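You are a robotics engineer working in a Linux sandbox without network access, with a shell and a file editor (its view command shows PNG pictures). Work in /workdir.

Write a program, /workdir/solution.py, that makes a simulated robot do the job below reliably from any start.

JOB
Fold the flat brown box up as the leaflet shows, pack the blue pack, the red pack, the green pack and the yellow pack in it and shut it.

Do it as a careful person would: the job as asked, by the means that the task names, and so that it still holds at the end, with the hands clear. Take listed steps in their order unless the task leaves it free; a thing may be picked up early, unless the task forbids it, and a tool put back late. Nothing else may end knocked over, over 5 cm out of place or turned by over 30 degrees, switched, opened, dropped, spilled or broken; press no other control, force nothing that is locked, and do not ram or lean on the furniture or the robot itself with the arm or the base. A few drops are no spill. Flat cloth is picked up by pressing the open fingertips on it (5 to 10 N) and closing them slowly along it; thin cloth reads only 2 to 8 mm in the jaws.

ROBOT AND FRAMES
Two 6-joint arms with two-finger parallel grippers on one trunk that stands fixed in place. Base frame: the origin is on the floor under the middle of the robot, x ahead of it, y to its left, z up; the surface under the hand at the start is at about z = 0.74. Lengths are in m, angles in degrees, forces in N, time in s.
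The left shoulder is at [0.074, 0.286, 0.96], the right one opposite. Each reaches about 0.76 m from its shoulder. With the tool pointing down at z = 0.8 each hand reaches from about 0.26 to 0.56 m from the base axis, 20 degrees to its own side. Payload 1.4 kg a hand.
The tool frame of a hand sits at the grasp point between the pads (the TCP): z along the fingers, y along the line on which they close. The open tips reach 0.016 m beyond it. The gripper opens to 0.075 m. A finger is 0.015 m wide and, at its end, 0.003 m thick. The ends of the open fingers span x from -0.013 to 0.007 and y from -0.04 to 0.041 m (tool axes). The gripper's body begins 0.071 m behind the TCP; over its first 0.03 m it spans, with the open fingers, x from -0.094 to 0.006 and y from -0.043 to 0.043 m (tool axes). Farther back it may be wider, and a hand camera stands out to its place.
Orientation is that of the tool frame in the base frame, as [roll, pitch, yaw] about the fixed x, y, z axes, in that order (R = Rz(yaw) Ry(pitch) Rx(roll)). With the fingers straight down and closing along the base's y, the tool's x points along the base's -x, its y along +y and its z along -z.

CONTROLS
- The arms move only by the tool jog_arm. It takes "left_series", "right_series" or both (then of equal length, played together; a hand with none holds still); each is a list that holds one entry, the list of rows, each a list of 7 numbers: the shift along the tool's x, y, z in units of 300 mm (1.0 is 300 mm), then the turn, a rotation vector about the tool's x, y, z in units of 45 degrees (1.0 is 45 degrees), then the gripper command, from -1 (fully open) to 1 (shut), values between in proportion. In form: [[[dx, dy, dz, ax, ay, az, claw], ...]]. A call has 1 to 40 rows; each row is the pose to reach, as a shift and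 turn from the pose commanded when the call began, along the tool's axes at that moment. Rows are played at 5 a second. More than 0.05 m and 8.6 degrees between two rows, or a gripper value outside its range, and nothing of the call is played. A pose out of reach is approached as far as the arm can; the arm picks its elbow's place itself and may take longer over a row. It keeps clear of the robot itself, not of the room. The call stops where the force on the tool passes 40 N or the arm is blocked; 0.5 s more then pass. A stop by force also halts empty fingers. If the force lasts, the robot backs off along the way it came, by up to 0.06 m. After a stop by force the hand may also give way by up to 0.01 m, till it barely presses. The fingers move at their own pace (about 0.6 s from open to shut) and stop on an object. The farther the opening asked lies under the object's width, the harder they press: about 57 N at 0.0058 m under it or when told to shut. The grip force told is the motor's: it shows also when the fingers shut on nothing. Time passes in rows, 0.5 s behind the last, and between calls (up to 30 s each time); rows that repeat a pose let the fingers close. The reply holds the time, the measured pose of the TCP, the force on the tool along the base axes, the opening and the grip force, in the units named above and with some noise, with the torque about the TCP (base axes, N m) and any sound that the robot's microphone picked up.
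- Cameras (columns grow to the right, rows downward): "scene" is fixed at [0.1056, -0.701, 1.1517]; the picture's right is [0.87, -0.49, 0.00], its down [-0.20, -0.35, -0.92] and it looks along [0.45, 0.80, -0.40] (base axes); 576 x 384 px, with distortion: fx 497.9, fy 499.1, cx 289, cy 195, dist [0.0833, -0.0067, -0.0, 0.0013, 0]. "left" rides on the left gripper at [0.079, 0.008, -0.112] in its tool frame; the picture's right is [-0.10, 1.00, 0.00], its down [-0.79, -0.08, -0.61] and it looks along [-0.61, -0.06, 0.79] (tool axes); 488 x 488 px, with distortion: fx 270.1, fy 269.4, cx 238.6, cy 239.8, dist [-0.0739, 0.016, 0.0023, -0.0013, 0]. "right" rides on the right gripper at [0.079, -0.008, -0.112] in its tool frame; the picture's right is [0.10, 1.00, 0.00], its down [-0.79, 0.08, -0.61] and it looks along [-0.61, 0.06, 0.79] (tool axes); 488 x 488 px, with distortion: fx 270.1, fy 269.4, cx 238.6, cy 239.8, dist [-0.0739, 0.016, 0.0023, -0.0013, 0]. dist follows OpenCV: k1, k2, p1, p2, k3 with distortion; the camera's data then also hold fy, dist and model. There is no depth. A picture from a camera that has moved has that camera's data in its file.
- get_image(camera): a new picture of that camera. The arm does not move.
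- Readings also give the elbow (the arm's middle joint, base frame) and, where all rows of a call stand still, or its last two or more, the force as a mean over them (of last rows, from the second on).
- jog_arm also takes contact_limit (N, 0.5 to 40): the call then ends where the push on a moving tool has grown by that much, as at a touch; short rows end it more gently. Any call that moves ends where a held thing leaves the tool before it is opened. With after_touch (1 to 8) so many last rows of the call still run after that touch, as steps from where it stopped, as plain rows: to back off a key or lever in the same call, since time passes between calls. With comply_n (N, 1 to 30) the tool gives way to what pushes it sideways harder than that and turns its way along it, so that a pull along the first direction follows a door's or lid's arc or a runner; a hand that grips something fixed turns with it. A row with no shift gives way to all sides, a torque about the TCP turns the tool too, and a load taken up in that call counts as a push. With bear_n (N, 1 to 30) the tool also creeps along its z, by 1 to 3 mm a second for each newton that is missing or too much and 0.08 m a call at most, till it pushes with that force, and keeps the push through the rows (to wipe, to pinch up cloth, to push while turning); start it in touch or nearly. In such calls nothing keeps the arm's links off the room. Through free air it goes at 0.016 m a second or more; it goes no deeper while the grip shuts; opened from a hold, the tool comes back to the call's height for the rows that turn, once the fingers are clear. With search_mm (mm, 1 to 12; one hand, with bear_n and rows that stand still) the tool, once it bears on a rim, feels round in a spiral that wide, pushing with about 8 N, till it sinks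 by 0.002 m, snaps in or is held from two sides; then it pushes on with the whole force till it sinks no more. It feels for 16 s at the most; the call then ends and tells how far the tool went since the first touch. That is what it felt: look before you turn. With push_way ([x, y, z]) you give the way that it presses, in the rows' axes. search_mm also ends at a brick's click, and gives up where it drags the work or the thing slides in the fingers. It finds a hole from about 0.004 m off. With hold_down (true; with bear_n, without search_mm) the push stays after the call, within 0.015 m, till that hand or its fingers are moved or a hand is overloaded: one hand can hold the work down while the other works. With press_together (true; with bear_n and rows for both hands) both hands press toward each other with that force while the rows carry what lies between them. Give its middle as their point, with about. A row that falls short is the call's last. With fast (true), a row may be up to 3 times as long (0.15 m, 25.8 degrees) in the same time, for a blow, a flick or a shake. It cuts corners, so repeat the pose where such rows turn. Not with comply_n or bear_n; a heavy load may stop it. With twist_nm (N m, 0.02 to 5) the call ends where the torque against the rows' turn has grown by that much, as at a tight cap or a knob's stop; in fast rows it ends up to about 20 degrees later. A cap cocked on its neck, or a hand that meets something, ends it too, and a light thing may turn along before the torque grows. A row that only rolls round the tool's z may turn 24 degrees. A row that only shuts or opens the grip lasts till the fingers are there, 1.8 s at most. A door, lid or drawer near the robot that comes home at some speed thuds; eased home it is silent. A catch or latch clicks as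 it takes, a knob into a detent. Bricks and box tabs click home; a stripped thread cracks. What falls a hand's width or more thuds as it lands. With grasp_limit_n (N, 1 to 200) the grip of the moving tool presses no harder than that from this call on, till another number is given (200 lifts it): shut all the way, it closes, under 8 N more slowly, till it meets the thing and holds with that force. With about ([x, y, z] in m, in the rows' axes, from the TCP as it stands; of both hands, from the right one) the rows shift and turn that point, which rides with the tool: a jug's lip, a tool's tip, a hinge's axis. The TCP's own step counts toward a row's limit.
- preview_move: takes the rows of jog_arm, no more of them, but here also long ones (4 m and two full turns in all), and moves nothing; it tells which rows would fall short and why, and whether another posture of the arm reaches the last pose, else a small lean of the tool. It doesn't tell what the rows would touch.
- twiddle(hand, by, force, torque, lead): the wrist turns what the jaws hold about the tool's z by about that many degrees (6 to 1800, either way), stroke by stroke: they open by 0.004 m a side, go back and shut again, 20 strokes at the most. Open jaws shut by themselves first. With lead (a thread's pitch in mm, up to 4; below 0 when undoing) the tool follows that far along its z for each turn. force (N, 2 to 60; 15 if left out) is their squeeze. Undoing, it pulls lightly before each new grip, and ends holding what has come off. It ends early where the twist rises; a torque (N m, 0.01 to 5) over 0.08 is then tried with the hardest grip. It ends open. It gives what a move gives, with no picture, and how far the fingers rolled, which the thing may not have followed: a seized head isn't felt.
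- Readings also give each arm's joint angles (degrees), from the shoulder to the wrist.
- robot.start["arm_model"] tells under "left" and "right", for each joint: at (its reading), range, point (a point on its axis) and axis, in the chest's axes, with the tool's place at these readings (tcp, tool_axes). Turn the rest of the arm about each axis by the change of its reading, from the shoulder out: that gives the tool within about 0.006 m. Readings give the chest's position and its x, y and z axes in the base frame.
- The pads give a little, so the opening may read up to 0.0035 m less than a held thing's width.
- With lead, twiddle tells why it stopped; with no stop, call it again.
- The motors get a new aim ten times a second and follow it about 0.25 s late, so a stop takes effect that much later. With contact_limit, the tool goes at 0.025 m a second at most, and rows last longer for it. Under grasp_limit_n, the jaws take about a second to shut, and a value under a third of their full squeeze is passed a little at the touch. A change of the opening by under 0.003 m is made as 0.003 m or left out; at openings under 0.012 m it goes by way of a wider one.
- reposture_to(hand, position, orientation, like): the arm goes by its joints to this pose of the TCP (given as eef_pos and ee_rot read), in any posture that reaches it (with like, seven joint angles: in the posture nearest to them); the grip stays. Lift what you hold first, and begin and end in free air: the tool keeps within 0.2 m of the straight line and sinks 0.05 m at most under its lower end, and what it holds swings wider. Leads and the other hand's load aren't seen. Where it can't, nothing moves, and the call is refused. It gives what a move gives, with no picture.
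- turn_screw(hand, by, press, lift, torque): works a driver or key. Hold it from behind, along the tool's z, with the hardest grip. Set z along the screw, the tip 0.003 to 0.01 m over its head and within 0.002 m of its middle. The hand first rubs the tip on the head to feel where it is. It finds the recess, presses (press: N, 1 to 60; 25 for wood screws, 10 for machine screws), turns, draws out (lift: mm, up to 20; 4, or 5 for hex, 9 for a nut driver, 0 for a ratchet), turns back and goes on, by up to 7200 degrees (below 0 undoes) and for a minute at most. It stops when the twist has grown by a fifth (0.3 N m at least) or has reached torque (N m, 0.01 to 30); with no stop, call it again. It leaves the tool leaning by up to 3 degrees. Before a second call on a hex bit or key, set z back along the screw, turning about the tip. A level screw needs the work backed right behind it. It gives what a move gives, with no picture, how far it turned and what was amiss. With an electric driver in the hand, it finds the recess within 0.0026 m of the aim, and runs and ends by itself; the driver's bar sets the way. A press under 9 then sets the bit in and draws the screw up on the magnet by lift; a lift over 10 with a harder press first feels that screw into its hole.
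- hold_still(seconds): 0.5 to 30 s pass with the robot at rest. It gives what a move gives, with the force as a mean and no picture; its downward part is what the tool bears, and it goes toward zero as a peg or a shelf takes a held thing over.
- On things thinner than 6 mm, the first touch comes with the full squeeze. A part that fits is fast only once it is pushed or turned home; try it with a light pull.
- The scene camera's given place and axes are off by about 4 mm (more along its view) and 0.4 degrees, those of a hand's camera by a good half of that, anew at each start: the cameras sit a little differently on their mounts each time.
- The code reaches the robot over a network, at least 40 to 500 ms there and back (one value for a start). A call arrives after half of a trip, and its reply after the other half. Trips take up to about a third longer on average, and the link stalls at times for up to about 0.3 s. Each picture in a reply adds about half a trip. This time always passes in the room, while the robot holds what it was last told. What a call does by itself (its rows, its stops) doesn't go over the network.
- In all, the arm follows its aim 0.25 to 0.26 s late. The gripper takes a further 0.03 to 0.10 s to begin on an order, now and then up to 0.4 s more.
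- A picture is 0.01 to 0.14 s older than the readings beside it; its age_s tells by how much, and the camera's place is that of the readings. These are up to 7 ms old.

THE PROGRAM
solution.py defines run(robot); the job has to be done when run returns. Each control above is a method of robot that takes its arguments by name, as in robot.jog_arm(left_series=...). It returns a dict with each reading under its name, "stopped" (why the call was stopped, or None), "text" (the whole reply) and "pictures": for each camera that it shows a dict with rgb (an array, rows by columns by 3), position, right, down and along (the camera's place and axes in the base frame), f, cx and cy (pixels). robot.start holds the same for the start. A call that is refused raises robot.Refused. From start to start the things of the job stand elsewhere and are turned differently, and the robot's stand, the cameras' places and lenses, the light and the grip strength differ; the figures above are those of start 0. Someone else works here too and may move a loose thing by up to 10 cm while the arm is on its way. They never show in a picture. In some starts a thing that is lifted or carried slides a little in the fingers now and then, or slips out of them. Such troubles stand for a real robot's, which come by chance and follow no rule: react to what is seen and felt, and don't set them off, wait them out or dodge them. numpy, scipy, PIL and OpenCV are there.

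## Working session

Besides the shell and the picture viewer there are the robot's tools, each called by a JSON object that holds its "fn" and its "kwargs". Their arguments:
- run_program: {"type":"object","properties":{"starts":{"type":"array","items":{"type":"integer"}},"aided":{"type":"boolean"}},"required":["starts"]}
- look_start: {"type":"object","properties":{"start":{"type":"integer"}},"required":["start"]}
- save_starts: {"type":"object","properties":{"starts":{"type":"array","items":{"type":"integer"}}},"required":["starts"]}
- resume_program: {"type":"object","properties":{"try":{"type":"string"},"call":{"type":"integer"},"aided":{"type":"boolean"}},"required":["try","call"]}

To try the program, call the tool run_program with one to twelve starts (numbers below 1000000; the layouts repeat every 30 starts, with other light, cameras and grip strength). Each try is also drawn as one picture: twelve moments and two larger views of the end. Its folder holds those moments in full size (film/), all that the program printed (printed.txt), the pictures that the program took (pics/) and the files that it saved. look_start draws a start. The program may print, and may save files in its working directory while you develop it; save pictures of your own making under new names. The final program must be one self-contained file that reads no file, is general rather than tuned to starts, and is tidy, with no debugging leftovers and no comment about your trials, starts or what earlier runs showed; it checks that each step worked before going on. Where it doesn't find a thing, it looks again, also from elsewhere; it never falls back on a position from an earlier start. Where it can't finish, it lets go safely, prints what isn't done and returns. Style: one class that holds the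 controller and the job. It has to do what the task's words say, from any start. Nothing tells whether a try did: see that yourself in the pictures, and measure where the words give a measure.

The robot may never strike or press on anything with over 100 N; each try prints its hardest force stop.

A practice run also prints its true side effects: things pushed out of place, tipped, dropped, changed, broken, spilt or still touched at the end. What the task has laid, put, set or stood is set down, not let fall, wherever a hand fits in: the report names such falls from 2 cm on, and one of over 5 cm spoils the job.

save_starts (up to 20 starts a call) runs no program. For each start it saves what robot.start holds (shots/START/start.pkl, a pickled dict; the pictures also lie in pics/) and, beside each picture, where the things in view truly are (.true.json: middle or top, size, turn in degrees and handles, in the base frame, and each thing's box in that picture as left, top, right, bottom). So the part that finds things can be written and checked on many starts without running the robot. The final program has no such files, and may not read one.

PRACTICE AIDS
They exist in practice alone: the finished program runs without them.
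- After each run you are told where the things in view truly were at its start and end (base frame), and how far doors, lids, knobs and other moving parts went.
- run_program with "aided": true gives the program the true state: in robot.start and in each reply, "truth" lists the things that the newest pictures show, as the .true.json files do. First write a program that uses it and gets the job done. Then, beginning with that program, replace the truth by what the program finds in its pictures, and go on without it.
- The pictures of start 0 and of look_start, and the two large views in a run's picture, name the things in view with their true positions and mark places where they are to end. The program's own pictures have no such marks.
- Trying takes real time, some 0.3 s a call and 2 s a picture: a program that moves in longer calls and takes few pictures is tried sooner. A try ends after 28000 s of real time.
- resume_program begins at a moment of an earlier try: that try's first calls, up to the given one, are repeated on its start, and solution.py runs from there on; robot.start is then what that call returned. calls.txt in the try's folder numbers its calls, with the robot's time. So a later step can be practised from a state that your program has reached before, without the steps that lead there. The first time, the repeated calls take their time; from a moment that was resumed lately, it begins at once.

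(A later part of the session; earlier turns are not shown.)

```bash
cd /workdir && cat dev/core.py
```

```text
"""Fold a flat mailer box, put four packs in it and shut its lid."""
import re

import cv2
import numpy as np
from scipy.ndimage import map_coordinates
from scipy.spatial.transform import Rotation

HANDS = ('left', 'right')
TABLE = 0.74
CARD = 0.003
X, Y, Z = np.eye(3)

# The arm: its six moving joints, their stiffness (N m / rad), friction lag and play.
JOINTS = [0, 1, 3, 4, 5, 6]
STIFFNESS = np.array([80, 80, 80, 10, 10, 10.])
LAG = np.radians([.3, 1.1, .95, .7, .72, .65])
PLAY = np.radians([.17, .07, .07, .06, .07, .09])
TIP = 0.016
WIDE = 0.075


def mirrored(half):
    return half + [(-x, y) for x, y in reversed(half)]


# The blank, in mm: x across it, y towards the lid, the origin under the floor's middle.
# name: (panel it hangs on, way it points from its crease, the crease's distance, outline)
PANELS = {
    'floor': (None, None, None, mirrored([(96.5, -74), (96.5, 74)])),
    'front wall': ('floor', -Y, 74, mirrored([(96.5, -119), (96.5, -74)])),
    'wall top': ('front wall', -Y, 119, mirrored([(96, -126), (96, -119)])),
    'inner wall': ('wall top', -Y, 126, mirrored([(90.6, -167.3), (93.5, -126)])),
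    'back wall': ('floor', Y, 74, mirrored([(96.5, 74), (96.5, 119)])),
    'lid': ('back wall', Y, 119, mirrored([(92, 119), (92, 257)])),
    'lid flap': ('lid', Y, 257, mirrored([(87, 257), (75.7, 293.6)])),
}
for _side, _sign in (('left', -1), ('right', 1)):
    for _name, _parent, _way, _crease, _outline in (
            ('side', 'floor', _sign * X, 96.5,
             [(96.5, -70.7), (141.3, -70.7), (141.3, 70.7), (96.5, 70.7)]),
            ('front ear', _side + ' side', -Y, 70.7,
             [(99.5, -70.7), (99.5, -128), (129.5, -128), (139.3, -108.3), (139.3, -70.7)]),
            ('back ear', _side + ' side', Y, 70.7,
             [(99.5, 70.7), (139.3, 70.7), (139.3, 103.4), (129.5, 123.3), (99.5, 123.3)]),
            ('lid wing', 'lid', _sign * X, 92,
             [(92, 125), (102, 129), (111, 137), (120, 149), (128.8, 166), (128.8, 236), (92, 250.5)])):
        PANELS[_side + ' ' + _name] = (
            _parent, _way, _crease, [(_sign * x, y) for x, y in _outline][::_sign])
TABS = [[(a, -170.3), (b, -170.3), (b, -167), (a, -167)] for a, b in ((37, 70), (-70, -37))]
FLAPS = list(PANELS)[1:]

# For flaps that are creased on the table: the crease's distance (mm), the flap's length (m), and
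# places along the crease (mm).
CREASES = {'lid flap': (257, .0366, (0, -30, 30)), 'inner wall': (122.5, .045, (-22,)),
           'front wall': (74, .051, (-15,))}
for _side in HANDS:
    CREASES[_side + ' side'] = 96.5, .0448, (0, -25, 25, -50, 50)
    CREASES[_side + ' lid wing'] = 92, .0368, (200, 185, 215)

# An ear's two sweeps: where one fingertip stands and the path of the other (mm outwards and
# endwards on the floor, and the degrees by which the hand leans back so that its tip leads).
SWEEPS = (((41, 108), ((115, 115, 2), (97, 116, 8), (82, 114, 14), (69, 105, 14), (60, 90, 14))),
          ((29, 62), ((84, 112, 8), (66, 99, 12), (58, 82, 14), (59, 66, 14), (65, 53, 14), (73, 45, 14))))

# What is estimated from the pictures, as places in one vector.
MOUNT = {'scene': slice(0, 6), 'left': slice(6, 12), 'right': slice(12, 18)}
OFFSET = {'left': slice(18, 24), 'right': slice(24, 30)}
SHIFT = {'left': slice(30, 33), 'right': slice(33, 36)}
BOX = slice(36, 39)
FOLD = {name: 39 + i for i, name in enumerate(FLAPS)}
SIZE = 39 + len(FLAPS)


class Trouble(Exception):
    """A step can't be done as planned."""


def sin(degrees):
    return np.sin(np.radians(degrees))


def cos(degrees):
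    return np.cos(np.radians(degrees))


def unit(v):
    return v / np.linalg.norm(v, axis=-1, keepdims=True)


def rotation(vector):
    return cv2.Rodrigues(np.asarray(vector, float))[0]


def turn(axis, degrees):
    return rotation(axis * np.radians(degrees))


def rotation_vector(matrix):
    return Rotation.from_matrix(matrix).as_rotvec()


def tool_axes(along, across):
    """The tool's axes for fingers that point along one way and close along another."""
    z = unit(along)
    y = unit(across - z * (across @ z))
    return np.c_[np.cross(y, z), y, z]


def project(picture, eye, points):
    """Pixels at which a camera with the pose eye sees points."""
    seen = (points - eye[0]) @ eye[1]
    flat = np.clip(seen[..., :2] / np.maximum(seen[..., 2:], .005), -2, 2)
    x, y = flat[..., 0], flat[..., 1]
    k1, k2, p1, p2, _ = picture['dist']
    r2 = np.minimum(x * x + y * y, 3)
    gain = 1 + k1 * r2 + k2 * r2 * r2
    return np.stack([picture['f'] * (x * gain + 2 * p1 * x * y + p2 * (r2 + 2 * x * x)) + picture['cx'],
                     picture['fy'] * (y * gain + p1 * (r2 + 2 * y * y) + 2 * p2 * x * y) + picture['cy']], -1)


def sample(image, pixels, outside=0.):
    return map_coordinates(image, [pixels[..., 1], pixels[..., 0]], order=1, cval=outside)


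def rim_points(outline, spacing=.005):
    """Points along an outline given in mm, with the outward normal at each."""
    corners = np.c_[np.array(outline) / 1000, np.full(len(outline), CARD / 2)]
    points, normals = [], []
    for a, b in zip(corners, np.roll(corners, -1, 0)):
        count = max(1, round(np.linalg.norm(b - a) / spacing))
        points += [a + (b - a) * (i + .5) / count for i in range(count)]
        normals += [np.cross(unit(b - a), Z)] * count
    return np.array(points), np.array(normals)


RIMS = [(name, *rim_points(panel[3])) for name, panel in PANELS.items()]
RIMS += [('inner wall', *rim_points(tab)) for tab in TABS]


class BoxPacker:
    def __init__(self, robot):
        self.robot = robot
        self.reading = robot.start
        chest = np.array(robot.start['chest position'])
        self.arm, self.sent, self.aim, self.joints, self.lag = {}, {}, {}, {}, {}
        for hand in HANDS:
            model = robot.start['arm_model'][hand]
            axes = Rotation.from_matrix(np.array(model['tool_axes']).T).as_matrix()
            self.arm[hand] = dict(
                zero=np.radians(model['at'])[JOINTS], range=np.radians(model['range'])[JOINTS],
                points=np.array(model['point'])[JOINTS] + chest, axes=unit(np.array(model['axis'])[JOINTS]),
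                tip=np.array(model['tcp']) + chest + TIP * axes[:, 2], tool=axes)
        self.state = np.zeros(SIZE)
        spread = np.zeros(BOX.start)
        spread[MOUNT['scene']] = [.004, .004, .007, .008, .008, .008]
        for hand in HANDS:
            spread[MOUNT[hand]] = [.0025] * 3 + [.005] * 3
            spread[OFFSET[hand]] = [.015, .02, .02, .045, .03, .03]
            spread[SHIFT[hand]] = [.012, .006, .006]
            self.joints[hand] = self.read_joints(hand)
            self.lag[hand] = np.zeros(6)
            self.sent[hand] = self.joints[hand]
            self.aim[hand] = (WIDE, np.zeros(6))
        self.doubt = np.diag(spread ** 2)
        self.bent = set()

    def call(self, control, **arguments):
        reply = getattr(self.robot, control)(**arguments)
        if 'left_eef_pos' in reply:
            self.reading = reply
        return reply

    # ---------------------------------------------------------------- kinematics

    def chain(self, hand, joints):
        """Fingertip place, tool axes, Jacobian and joint places of the ideal arm."""
        arm = self.arm[hand]
        spin, move, points, axes = np.eye(3), np.zeros(3), [], []
        for point, axis, angle in zip(arm['points'], arm['axes'], joints - arm['zero']):
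            points.append(spin @ point + move)
            axes.append(spin @ axis)
            spin = spin @ rotation(axis * angle)
            move = points[-1] - spin @ point
        tip, points, axes = spin @ arm['tip'] + move, np.array(points), np.array(axes)
        return tip, spin @ arm['tool'], np.r_[np.cross(axes, tip - points).T, axes.T], points

    def solve(self, hand, tip, axes, joints):
        """Joint angles of the ideal arm for a pose, or None where it is out of reach."""
        weight = np.array([1, 1, 1, .2, .2, .2])
        for _ in range(25):
            place, tool, jacobian, _ = self.chain(hand, joints)
            error = np.r_[tip - place, rotation_vector(axes @ tool.T)] * weight
            if np.abs(error).max() < 2e-5:
                return joints
            jacobian = jacobian * weight[:, None]
            step = np.linalg.solve(jacobian.T @ jacobian + 1e-5 * np.eye(6), jacobian.T @ error)
            joints = joints + step * min(1, .5 / np.abs(step).max())
        return None

    def read_joints(self, hand):
        axes = Rotation.from_euler('xyz', self.reading[hand + '_ee_rot'], degrees=True).as_matrix()
        rough = np.radians(self.reading[hand + '_joint angles'])[JOINTS]
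        fine = self.solve(hand, np.array(self.reading[hand + '_eef_pos']) + TIP * axes[:, 2], axes, rough)
        return rough if fine is None else fine

    def pose(self, hand, joints=None):
        """Where the fingertips truly are at these joint readings (the present ones if left out)."""
        if joints is None:
            joints = self.read_joints(hand) - PLAY * self.lag[hand] / LAG
        tip, axes, _, _ = self.chain(hand, joints + self.state[OFFSET[hand]])
        return tip + self.state[SHIFT[hand]], axes

    def posture(self, hand, tip, axes, near=None, margin=0.):
        """Joint readings at which the fingertips truly take a pose, or None."""
        offset, limits = self.state[OFFSET[hand]], self.arm[hand]['range']
        if near is None:
            away = tip - .18 * axes[:, 2] - self.arm[hand]['points'][0]
            near = np.r_[-np.arctan2(away[1], away[0]), np.radians([40, 90, 45, 90, 0])]
            tool = self.chain(hand, near + offset)[1]
            left_over = rotation_vector(tool.T @ axes)
            near[5] = -2 * np.arctan2(*Rotation.from_rotvec(left_over).as_quat()[2:]) * (
                self.arm[hand]['axes'][5] @ -self.arm[hand]['tool'][:, 2])
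        joints = self.solve(hand, tip - self.state[SHIFT[hand]], axes, near + offset)
        if joints is None:
            return None
        joints = (joints - offset + np.pi) % (2 * np.pi) - np.pi
        return joints if min(np.minimum(joints - limits[:, 0], limits[:, 1] - joints)) > margin else None

    def reach(self, hand, tip, axes, near=None):
        """Joint readings for a pose; at the end of its reach the hand leans out a little."""
        away = unit((tip - self.arm[hand]['points'][0]) * [1, 1, 0])
        for lean in range(13):
            joints = self.posture(hand, tip, turn(np.cross(away, Z), lean) @ axes, near, .03 if lean < 12 else -.1)
            if joints is not None:
                return joints
        raise Trouble('the %s hand does not reach %s' % (hand, tip.round(3)))

    def opening(self, hand):
        return self.reading[hand + '_opening']

    def force(self, hand):
        return np.array(self.reading.get(hand + '_mean force', self.reading[hand + '_contact_force']))

    # ---------------------------------------------------------------- motion

    def plan(self, hand, ways, counts):
        """Joint readings, openings and loads along straight lines through waypoints.

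        A waypoint is (tip, axes, opening, load); None keeps a part as it is. The load is the
        force that the hand is to exert, or that force with its torque about the fingertips.
        """
        joints, steps = self.joints[hand], []
        for (a, b), count in zip(zip(ways, ways[1:]), counts):
            swing = rotation_vector(a[1].T @ b[1])
            for part in np.arange(1, count + 1) / count:
                joints = self.reach(hand, a[0] + (b[0] - a[0]) * part, a[1] @ rotation(swing * part), joints)
                steps.append((joints, b[2], a[3] + (b[3] - a[3]) * part))
        return steps

    def move(self, left=None, right=None, step=.02, degrees=5, hold=0, **options):
        ways = {}
        for hand, given in zip(HANDS, (left, right)):
            if given is not None:
                ways[hand] = [(*self.pose(hand, self.joints[hand]), *self.aim[hand])]
                for way in given if isinstance(given, list) else [given]:
                    way = [old if new is None else new for old, new in zip(ways[hand][-1], (*way, None, None, None))]
                    ways[hand].append((*way[:3], np.r_[way[3], 0, 0, 0][:6]))
        counts = np.ceil(np.max([[max(np.linalg.norm(b[0] - a[0]) / step, np.linalg.norm(b[3] - a[3]) / 4, .1,
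                                      np.degrees(np.linalg.norm(rotation_vector(a[1].T @ b[1]))) / degrees)
                                  for a, b in zip(way, way[1:])] for way in ways.values()], 0)).astype(int)
        return self.play({hand: self.plan(hand, way, counts) for hand, way in ways.items()}, hold, **options)

    def play(self, steps, hold=0, carrying=False, **options):
        """Command the steps, each led by what friction and the load take away from it."""
        orders = [{} for _ in range(len(next(iter(steps.values()))) + hold)]
        for hand, path in steps.items():
            limits = self.arm[hand]['range']
            for order, (joints, opening, load) in zip(orders, path + path[-1:] * hold):
                self.lag[hand] = np.clip(self.lag[hand] + 6 * (joints - self.joints[hand]), -LAG, LAG)
                self.joints[hand], self.aim[hand] = joints, (opening, load)
                lead = self.lag[hand] * (1 + PLAY / LAG) + self.chain(hand, joints)[2].T @ load / STIFFNESS
                order[hand] = np.clip(joints + lead, limits[:, 0] + .01, limits[:, 1] - .01), opening
        while orders:
            done, reply = self.send(orders, options)
            orders = orders[done:]
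            if reply['stopped'] or 'out of reach' in reply['text']:
                for hand in steps:
                    self.sent[hand] = self.read_joints(hand)
                if carrying or 'left the tool' not in (reply['stopped'] or ''):
                    for hand in steps:
                        self.joints[hand], self.lag[hand] = self.sent[hand], np.zeros(6)
                        self.aim[hand] = self.aim[hand][0], np.zeros(6)
                    raise Trouble('a move was cut short: %s' % (reply['stopped'] or 'out of reach'))
        for hand in steps:
            if not self.aim[hand][1].any():
                read = self.read_joints(hand)
                self.lag[hand] = np.clip(self.sent[hand] - read, -LAG, LAG)
                self.joints[hand] = read - PLAY * self.lag[hand] / LAG

    def send(self, orders, options):
        """Send as many of the orders as one call takes. Tells how many were played, with the reply."""
        origin = {hand: self.grasp_point(hand, self.sent[hand]) for hand in orders[0]}
        rows, ends = {hand: [] for hand in origin}, [0]
        for order in orders:
            size = 1e-6
            for hand, (joints, _) in order.items():
                a, b = self.grasp_point(hand, self.sent[hand]), self.grasp_point(hand, joints)
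                size = max(size, np.linalg.norm(b[0] - a[0]) / .045,
                           np.linalg.norm(rotation_vector(a[1].T @ b[1])) / .138)
< truncated lines 312-644 >
...            self.swing(hand, tip, axes, WIDE, hold=2)
                    return self.view(hand)
        raise Trouble('the %s hand cannot look at %s' % (hand, target.round(3)))

    def park(self, hand):
        side = 1 if hand == 'left' else -1
        self.swing(hand, np.array([.33, .4 * side, .94]), tool_axes(-Z + .2 * X, Y), WIDE)

    def survey(self, hand, names=(), here=True):
        """Measure the box from where the hand stands; failing that, from above and further off."""
        if here and self.measure([self.view(hand), self.view('scene')], names):
            return
        views = []
        for spot, radius, angle in (((0, 30), .03, 12), ((0, -40), .12, 30), ((0, 100), .15, 60)):
            views.append(self.look(hand, self.at(*spot), .3))
            both = views + [self.view('scene')]
            self.search(both, radius, range(-angle, angle + 1, 3))
            if self.measure(both, names):
                return
        raise Trouble('the box is not to be seen')

    def calibrate(self, hand):
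        """Learn how far an arm's readings and its camera are off, by the box seen from several sides."""
        views = [self.look(hand, self.at(*spot), distance, (roll, roll * .6, 0)) for spot, distance, roll in (
            ((0, -40), .3, 0), ((50, -70), .21, -70), ((-50, 50), .21, 70), ((0, 90), .26, 0))]
        self.sight_fingertips(hand, views)
        views.append(self.view('scene'))
        for radius, angle in ((.02, 6), (.15, 45), (.25, 180)):
            self.search(views, radius, range(-angle, angle + 1, 3))
            if self.measure(views, learn=True):
                return
        raise Trouble('the box is not to be seen')

    # ---------------------------------------------------------------- creasing a flap that lies flat

    def straddle(self, site, inside, tilt, width=WIDE, lift=0., opening=None, press=0., share=1., pull=0.):
        """A waypoint for a hand that stands across a crease.

        Its inner fingertip is on the panel, inside from the crease, and bears the press (with
        share 1; both tips alike with 0). The outer tip is width away, raised by the tilt.
        """
        crease, outward, flip, lean = site
        across = cos(tilt) * outward + sin(tilt) * Z
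        axes = turn(across, lean) @ tool_axes(sin(tilt) * outward - cos(tilt) * Z, flip * across)
        inner = crease - inside * outward + Z * (CARD + lift + .005 * abs(sin(lean)))
        force = press * (.06 * X - Z) - pull * outward
        return (inner + across * width / 2, axes, width if opening is None else opening,
                np.r_[force, np.cross(-across * width / 2 * share, force)])

    def site(self, hand, name):
        """Where and how a hand can stand across a flap's crease, and how far it can tilt there."""
        way, (crease, _, places) = PANELS[name][1], CREASES[name]
        along = Y if way[0] else PANELS[self.far + ' side'][1]
        for tilt in (36, 30, 24):
            for lean in (0, 10, -10, 20, -20):
                for place in places:
                    for flip in (1, -1):
                        spot = way * crease + along * place
                        site = self.at(*spot), self.way(way), flip, lean
                        ways = [self.straddle(site, .02, -3, lift=.06), self.straddle(site, .02, tilt)]
                        if all(self.posture(hand, *way[:2], margin=.12) is not None for way in ways):
                            return site, tilt
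        raise Trouble('the %s hand does not reach the %s' % (hand, name))

    def land(self, hand, site, inside, height, press):
        """Set the open hand down across a crease; gives the waypoints that end the way."""
        first = min(inside, .03)
        self.move(**{hand: [self.straddle(site, first, -3, lift=lift) for lift in (height, height - .005, .022)] + [
            self.straddle(site, inside, -3, lift=lift) for lift in (.014, .01)]}, step=.012)
        return [self.straddle(site, inside, -3, lift=lift) for lift in (.006, .004, .002, 0)] + [
            self.straddle(site, inside, -3, press=press, share=0)]

    def pinch(self, hand, name, squeeze=16, press=29, pull=3):
        """Press the fingers on a flap's edge and on the panel inside it, and tilt the edge up."""
        site, most = self.site(hand, name)
        inside = .068 - CREASES[name][1] * cos(self.fold(name))
        least = .043 if name == 'front wall' else 0
        ways = self.land(hand, site, inside, .065, press)
        ways += [self.straddle(site, inside, -3, .066, 0, .043, press, .5)] * 4
        ways += [self.straddle(site, inside, tilt, .066 - tilt * .0003, 0, least, press, 1, min(pull, tilt / 2))
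                 for tilt in np.linspace(3, most, 7)]
        self.move(**{hand: ways}, hold=5, degrees=7, grasp_limit_n=squeeze)
        self.note(hand, 'top')
        ways = [self.straddle(site, inside, most, width, press=18)
                for width in np.linspace(self.opening(hand), WIDE, 5)[1:]]
        self.move(**{hand: ways + [self.straddle(site, inside, most / 2, press=10), self.straddle(site, inside, 5),
                                   self.straddle(site, inside, 0, lift=.06)]}, hold=1)

    def flatten(self, hand, name, press=27):
        """Fold a raised flap right over, so that it stays upright when let go."""
        site, _ = self.site(hand, name)
        length = CREASES[name][1]
        inside = min(.069 - length * cos(self.fold(name)), length + .008)
        last = inside - .026
        ways = self.land(hand, site, inside, .06, press)
        ways += [self.straddle(site, inside, 24, width, press=press, pull=3) for width in np.linspace(WIDE, last, 11)]
        self.move(**{hand: ways}, hold=2, grasp_limit_n=25)
        self.note(hand, 'closed')
        for tilt in (16,) if 'side' in name else (16, 8, 2):
            self.move(**{hand: self.straddle(site, inside, tilt, last, press=press, share=.3, pull=4)},
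                      hold=12 if 'side' in name else 3)
            self.note(hand, 'flat')
        ways = [self.straddle(site, inside, 24, width, press=20) for width in (last, .035, .05, .065, WIDE)]
        self.move(**{hand: ways + [self.straddle(site, inside, 10, press=10), self.straddle(site, inside, 0),
                                   self.straddle(site, inside, 0, lift=.06)]}, hold=1)

    def crease(self, hand, name, goal):
        self.swing(hand, *self.straddle(self.site(hand, name)[0], .024, 0, lift=.07)[:3])
        flattened = 0
        self.bent |= {name} | {flap for flap in FLAPS if PANELS[flap][0] == name}
        if name == 'inner wall':
            self.state[FOLD['wall top']] = np.radians(7)
        for _ in range(9):
            if self.fold(name) < 48:
                self.attempt(self.pinch, hand, name)
            else:
                flattened += self.attempt(self.flatten, hand, name)
            self.survey(hand, [name])
            self.note(hand, 'measured')
            if self.fold(name) > goal or flattened > 1:
                return
        raise Trouble('the %s does not stay up' % name)

    # ---------------------------------------------------------------- ears

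    def sweep(self, hand, name, anchor, path, press=22):
        """Stand on the card with one fingertip and swing an ear round with the other."""
        end, outward = PANELS[name][1], PANELS[PANELS[name][0]][1]
        sense = -np.cross(outward, end)[2]
        stand = self.at(*(outward * anchor[0] + end * anchor[1] + Z * 4.2))

        def waypoint(point, lift=0., load=0.):
            span = self.at(*(outward * point[0] + end * point[1] + Z * 4.2)) - stand
            width, across = min(np.linalg.norm(span), WIDE), unit(unit(span) + Z * .055)
            axes = turn(across * sense, point[2]) @ tool_axes(np.cross(across, np.cross(across, Z)), across * sense)
            return (stand + across * width / 2 + Z * lift, axes, width,
                    np.r_[-load * Z, np.cross(-across * width / 2, -load * Z)])

        self.swing(hand, *waypoint(path[0], .065)[:3])
        self.move(**{hand: [waypoint(path[0], lift) for lift in (.06, .05, .04, .03, .02, .01)]})
        ways = [waypoint(path[0], lift) for lift in (.006, .003, 0)] + [waypoint(path[0], 0, press)]
        for a, b in zip(path, path[1:]):
            ways += [waypoint(point, 0, press) for point in np.linspace(a, b, 4)[1:]]
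        self.move(**{hand: ways}, hold=10, grasp_limit_n=14)
        self.note(hand, 'swept')
        ways = [waypoint(point, 0, press) for point in path[:0:-1]]
        self.move(**{hand: ways + [waypoint(path[1]), waypoint(path[1], .06), (None, None, WIDE)]}, hold=2)

    def fold_ear(self, hand, name, goal=72):
        for _ in range(5):
            if self.fold(name) < 32:
                self.square(hand, PANELS[name][0])
            self.attempt(self.sweep, hand, name, *SWEEPS[int(self.fold(name) > 32)])
            self.survey(hand, [name])
            self.note(hand, 'measured')
            if self.fold(name) > goal:
                return
        raise Trouble('the %s does not stay folded in' % name)

    def square(self, hand, side):
        """Set a side upright again that leans out."""
        if self.fold(side) < 78:
            self.attempt(self.slide, hand, side, np.zeros(3), 0)
            self.survey(hand, [side])
            self.note(hand, 'measured')

    # ---------------------------------------------------------------- moving the box on the table

    def stance(self, hand, places, along, across, leans=(0, 10, 20, 30)):
        """Tool axes near the wanted ones with which a hand reaches all the places."""
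        away = unit((places[0] - self.arm[hand]['points'][0]) * [1, 1, 0])
        for lean in leans:
            for way in across:
                axes = tool_axes(turn(np.cross(away, Z), lean) @ along, way)
                if all(self.posture(hand, place, axes, margin=.1) is not None for place in places):
                    return axes
        raise Trouble('the %s hand does not reach %s' % (hand, places[0].round(3)))

    def slide(self, hand, side, shift, angle):
        """Take the box by a side and slide it over the table, turning it about its middle."""
        centre, outward = self.at(0, 0), PANELS[side][1]
        spin = turn(Z, angle)
        for lean, flip in [(lean, flip) for lean in (0, 12, -12, 24, -24) for flip in (1, -1)]:
            grip = self.at(*(outward * 97.5 + Z * 20))
            axes = turn(self.way(X), lean) @ tool_axes(-Z, flip * self.way(X))
            end = centre + shift + spin @ (grip - centre)
            ways = [(grip + Z * .05, axes), (grip, axes), (end - Y * shift[1] / 2, spin @ axes), (end, spin @ axes)]
            if all(self.posture(hand, *way, margin=.15) is not None for way in ways):
                break
        self.swing(hand, *ways[0], .06)
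        self.move(**{hand: ways[1]}, step=.012)
        self.move(**{hand: (None, None, 0)}, hold=7, grasp_limit_n=30)
        self.note(hand, 'gripped')
        self.move(**{hand: ways[2:]}, step=.015, degrees=4, hold=1)
        self.note(hand, 'slid')
        self.move(**{hand: [(None, None, .06), (None,), (end + Z * .07, None, WIDE)]})
        self.state[BOX] += shift[0], shift[1], np.radians(angle)

    def bring(self, y, slack=.02):
        """Slide the box square to the robot, to its place for the work that comes next."""
        for _ in range(4):
            shift = np.array([self.station, y, TABLE]) - self.at(0, 0)
            angle = (90 - np.degrees(self.state[BOX][2])) % 180 - 90
            if abs(shift[0]) < .014 and abs(shift[1]) < slack and abs(angle) < 5:
                return
            self.attempt(self.slide, 'left', self.near + ' side', shift, angle)
            self.survey('left', [self.near + ' side'])
            self.note('left', 'measured')
        raise Trouble('the box does not slide into place')

    # ---------------------------------------------------------------- the front wall

    def pin(self, hand, x, y, way, press=14, lean=35):
        """Hold the floor down with the fingertips, the hand leaning one way."""
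        spot = self.at(x, y, 3)
        along = -cos(lean) * Z - sin(lean) * way
        axes = self.stance(hand, [spot + Z * .07, spot], along, (way, -way))
        print('pin camera side', axes[:, 0])
        self.swing(hand, spot + Z * .08, axes, .004)
        self.move(**{hand: [(spot + Z * lift,) for lift in (.07, .012, .006, .002)]
                     + [(spot, None, None, press * (.06 * X - Z))]}, step=.012, hold=1)

    def roll(self, hand, place=0):
        """Lift the front wall by its far end, curl that over the ears and squeeze the two walls together."""
        def waypoint(out, up, tilt, width, push=0., press=0., opening=None):
            outward = self.way(-Y)
            across = cos(tilt) * outward - sin(tilt) * Z
            axes = turn(across, lean) @ tool_axes(-sin(tilt) * outward - cos(tilt) * Z, flip * across)
            force = -push * outward - press * Z
            return (self.at(place, -74 - out, up) + across * width / 2, axes, width if opening is None else opening,
                    np.r_[force, np.cross(-across * width / 2, force)])

        for lean, flip in [(lean * sign, flip) for lean in (25, 32) for sign in (1, -1) for flip in (1, -1)]:
            if all(self.posture(hand, *waypoint(*way)[:2], margin=.1) is not None
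                   for way in ((110, 5, 40, .003), (-14, 64, 30, .04), (-8, 20, 0, .01))):
                break
        print('lean', lean, flip)
        self.swing(hand, *waypoint(110, 70, 40, .003)[:3], hold=2)
        self.move(**{hand: [waypoint(110, 20, 40, .003), waypoint(108, 6, 40, .003)]}, step=.012)
        self.note(hand, 'down')
        self.move(**{hand: [waypoint(*way) for way in (
            (85, 7, 40, .003, 1, -1), (78, 15, 40, .003, 2, -2), (69, 28, 40, .003, 2.5, -2), (58, 41, 38, .01, 2.5, -2),
            (42, 53, 34, .03, 2, -1), (22, 62, 30, .046, 2, 0), (2, 66, 28, .05, 2, 0))]}, step=.006)
        self.note(hand, 'lifted')
        for way in ((-10, 66, 26, .05, 2, 3), (-18, 59, 26, .05, 0, 7), (-22, 47, 24, .048, -1, 9), (-21, 36, 18, .042, -1.5, 9),
                    (-18, 26, 10, .034, -1.5, 8), (-13, 20, 3, .024, -1, 6)):
            self.move(**{hand: waypoint(*way)}, step=.006, degrees=3, hold=2, grasp_limit_n=40)
            self.note(hand, 'roll')
        self.move(**{hand: waypoint(-7, 18, 0, .009, 0, 5, 0)}, hold=7)
        self.note(hand, 'squeezed')
        self.mark('squeezed')

    def find_box(self):
        views = [self.view(camera, picture) for camera, picture in self.robot.start['pictures'].items()]
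        self.state[BOX] = .47, .12, 0
        self.search(views, .25, range(0, 360, 4))
        self.park('left')
        self.calibrate('right')
        self.park('right')
        self.calibrate('left')
        self.station = min(self.state[BOX][0], .43)
        self.near, self.far = HANDS if self.way(X)[0] > 0 else HANDS[::-1]
```

```bash
cd /workdir && cat dev/devkit.py && cat solution.py && cat o
```

```text
import sys,pickle,os,time,glob,json,copy
from core import *
np.set_printoptions(precision=4,suppress=True,linewidth=200)
def deg(a): return np.degrees(a).round(1)
def mm(a): return (np.asarray(a)*1e3).round(1)
def short(k): return ''.join(w[0] for w in k.split()).upper() if k!='lid' else 'LID'
class Dev(BoxPacker):
    n=0; truth={}; keep=True; spy=True; shares=None
    def call(self,control,**a):
        r=super().call(control,**a)
        if control!='preview_move': self.n+=1
        if r.get('truth'): self.truth={**self.truth,**{t['name'].replace('flat brown box ',''):dict(t,n=self.n) for t in r['truth']}}
        if control not in('get_image','preview_move'):
            extra=[l for l in r['text'].split('\n') if not l.startswith(('t:','left_','right_','chest','left joints allow','right joints allow'))]
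            if extra or r['stopped']: print('  call',self.n,r['stopped'],extra)
        return r
    def view(self,camera,picture=None):
        v=super().view(camera,picture)
        if self.keep: pickle.dump(dict(view={k:x for k,x in v.items() if k not in('card','dark','greyness','colour','bright')},state=self.state,doubt=self.doubt,truth=self.truth,n=self.n),open('view_%03d_%s.pkl'%(self.n,camera),'wb'))
        return v
    def mark(self,tag='',quiet=False):
        d={k:v for k,v in self.__dict__.items() if k!='robot'}; d['reading']={k:v for k,v in self.reading.items() if k not in('pictures','truth')}
        pickle.dump(d,open('mark_%03d.pkl'%self.n,'wb'))
        if not quiet: print('MARK',self.n,tag,'t',self.reading['t'])
    @classmethod
    def resume(cls,robot,run,n):
        s=cls.__new__(cls); s.__dict__.update(pickle.load(open(glob.glob('/workdir/runs/%s*/mark_%03d.pkl'%(run,n))[0],'rb'))); s.robot=robot; s.__dict__.setdefault('bent',set()); return s
    def angles(self,*cams):
        n=self.n
        for c in cams: self.call('get_image',camera=c)
        T={k:t for k,t in self.truth.items() if t['n']>n or not cams}; b=T.get('flat brown box')
        print('   ',self.n,'true',b and (b['centre'],b['yaw'],b['tilt']),' '.join('%s %.0f'%(short(k),t['now']) for k,t in T.items() if 'now' in t and abs(t['now'])>.5))
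    def take_truth(self,pose=True):
        b=self.truth['flat brown box']
        if pose: self.state[BOX]=b['centre'][0],b['centre'][1],np.radians(b['yaw'])
        for k in FLAPS:
            if k in self.truth: self.state[FOLD[k]]=np.radians(self.truth[k]['now'])
    def est(self): print('    est',self.shares,self.state[BOX][:2],deg(self.state[BOX][2]),' '.join('%s %.0f'%(short(k),self.fold(k)) for k in FLAPS if abs(self.fold(k))>.5))
    def local(self,p): R,t=self.frames()['floor']; return mm((p-t)@R)
    def show(self,h,tag=''):
        p,R=self.pose(h); c,C=self.pose(h,self.joints[h])
        print(tag,self.n,h[0],'tip',self.local(p),'err',mm((p-c)@self.frames()['floor'][0]),'rot',deg(rotation_vector(R@C.T)),'F',self.force(h).round(),'w',mm(self.opening(h)),'N',self.reading[h+'_finger_force'])
    def note(self,h,tag):
        if tag=='shares': self.shares=np.round(h,2); return
        if tag=='trouble': print('  TROUBLE',self.n,h); return
        if tag=='measured': self.angles(); self.est(); self.mark(quiet=True); return
        self.show(h,tag)
        if self.spy: self.angles(h)
    def site(self,h,name):
        r=super().site(h,name); self.last_site=(self.local(r[0][0]),r[0][2:],r[1]); return r
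    def draw(self,v,name=None):
        im=cv2.resize(v['rgb'][...,::-1],None,fx=2,fy=2,interpolation=cv2.INTER_CUBIC)
        px=self.edges(v,self.eye(v),self.state)[0]
        for p in px: cv2.circle(im,tuple(np.round((p*2+.5)*4).astype(int).tolist()),4,(0,0,255),-1,cv2.LINE_AA,2)
        if name: cv2.imwrite(name,im)
        return im
def offline(s,cls=Dev):
    from tr import start
    class R: pass
    r=R(); r.start=start(s%30); b=cls(r); b.keep=False; return b
def out(): sys.stdout=open('out.txt','w',buffering=1)

def load_view(b,path):
    d=pickle.load(open(path,'rb')); v=d['view']; keep=b.keep; b.keep=False
    w=BoxPacker.view(b,'scene',v); w.update(v); b.keep=keep
    return w,d
def sheet(ims,cols=2,name='/workdir/v/a.png',scale=1):
    ims=[cv2.resize(i,None,fx=scale,fy=scale,interpolation=cv2.INTER_AREA) for i in ims]
    h=max(i.shape[0] for i in ims); w=max(i.shape[1] for i in ims)
    M=np.zeros((h*((len(ims)+cols-1)//cols),w*min(cols,len(ims)),3),'u1')
    for k,i in enumerate(ims): M[k//cols*h:k//cols*h+i.shape[0],k%cols*w:k%cols*w+i.shape[1]]=i
    cv2.imwrite(name,M)
import sys; sys.path.insert(0,'/workdir/dev')
from devkit import *
def run(robot):
    out(); b=Dev.resume(robot,'048_start14',234)
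    spot=b.at(84,-73,51)
    b.move(right=(None,None,0,-14*Z),hold=15,grasp_limit_n=7); b.show('right','light'); b.note('left','press')
    b.withdraw('left'); b.park('left'); b.withdraw('right'); b.park('right')
    for k,a in (('front wall',90),('wall top',90),('inner wall',90),('left side',89),('right side',89),('left front ear',90),('right front ear',90)): b.state[FOLD[k]]=np.radians(a); b.bent.discard(k)
    b.survey('left',here=False); b.angles(); b.est(); b.mark('locked')
    for name in ('left lid wing','right lid wing','lid flap'):
        print('==',name)
        try: b.crease('left',name,88)
        except Trouble as t: print('FAILED',t)
        print(b.last_site); b.mark(name)
#!/bin/bash
for d in /workdir/runs/${1:-$(ls /workdir/runs | tail -1 | cut -c1-3)}*; do echo "#### $d"; cat $d/out.txt; tail -8 $d/printed.txt; done
```

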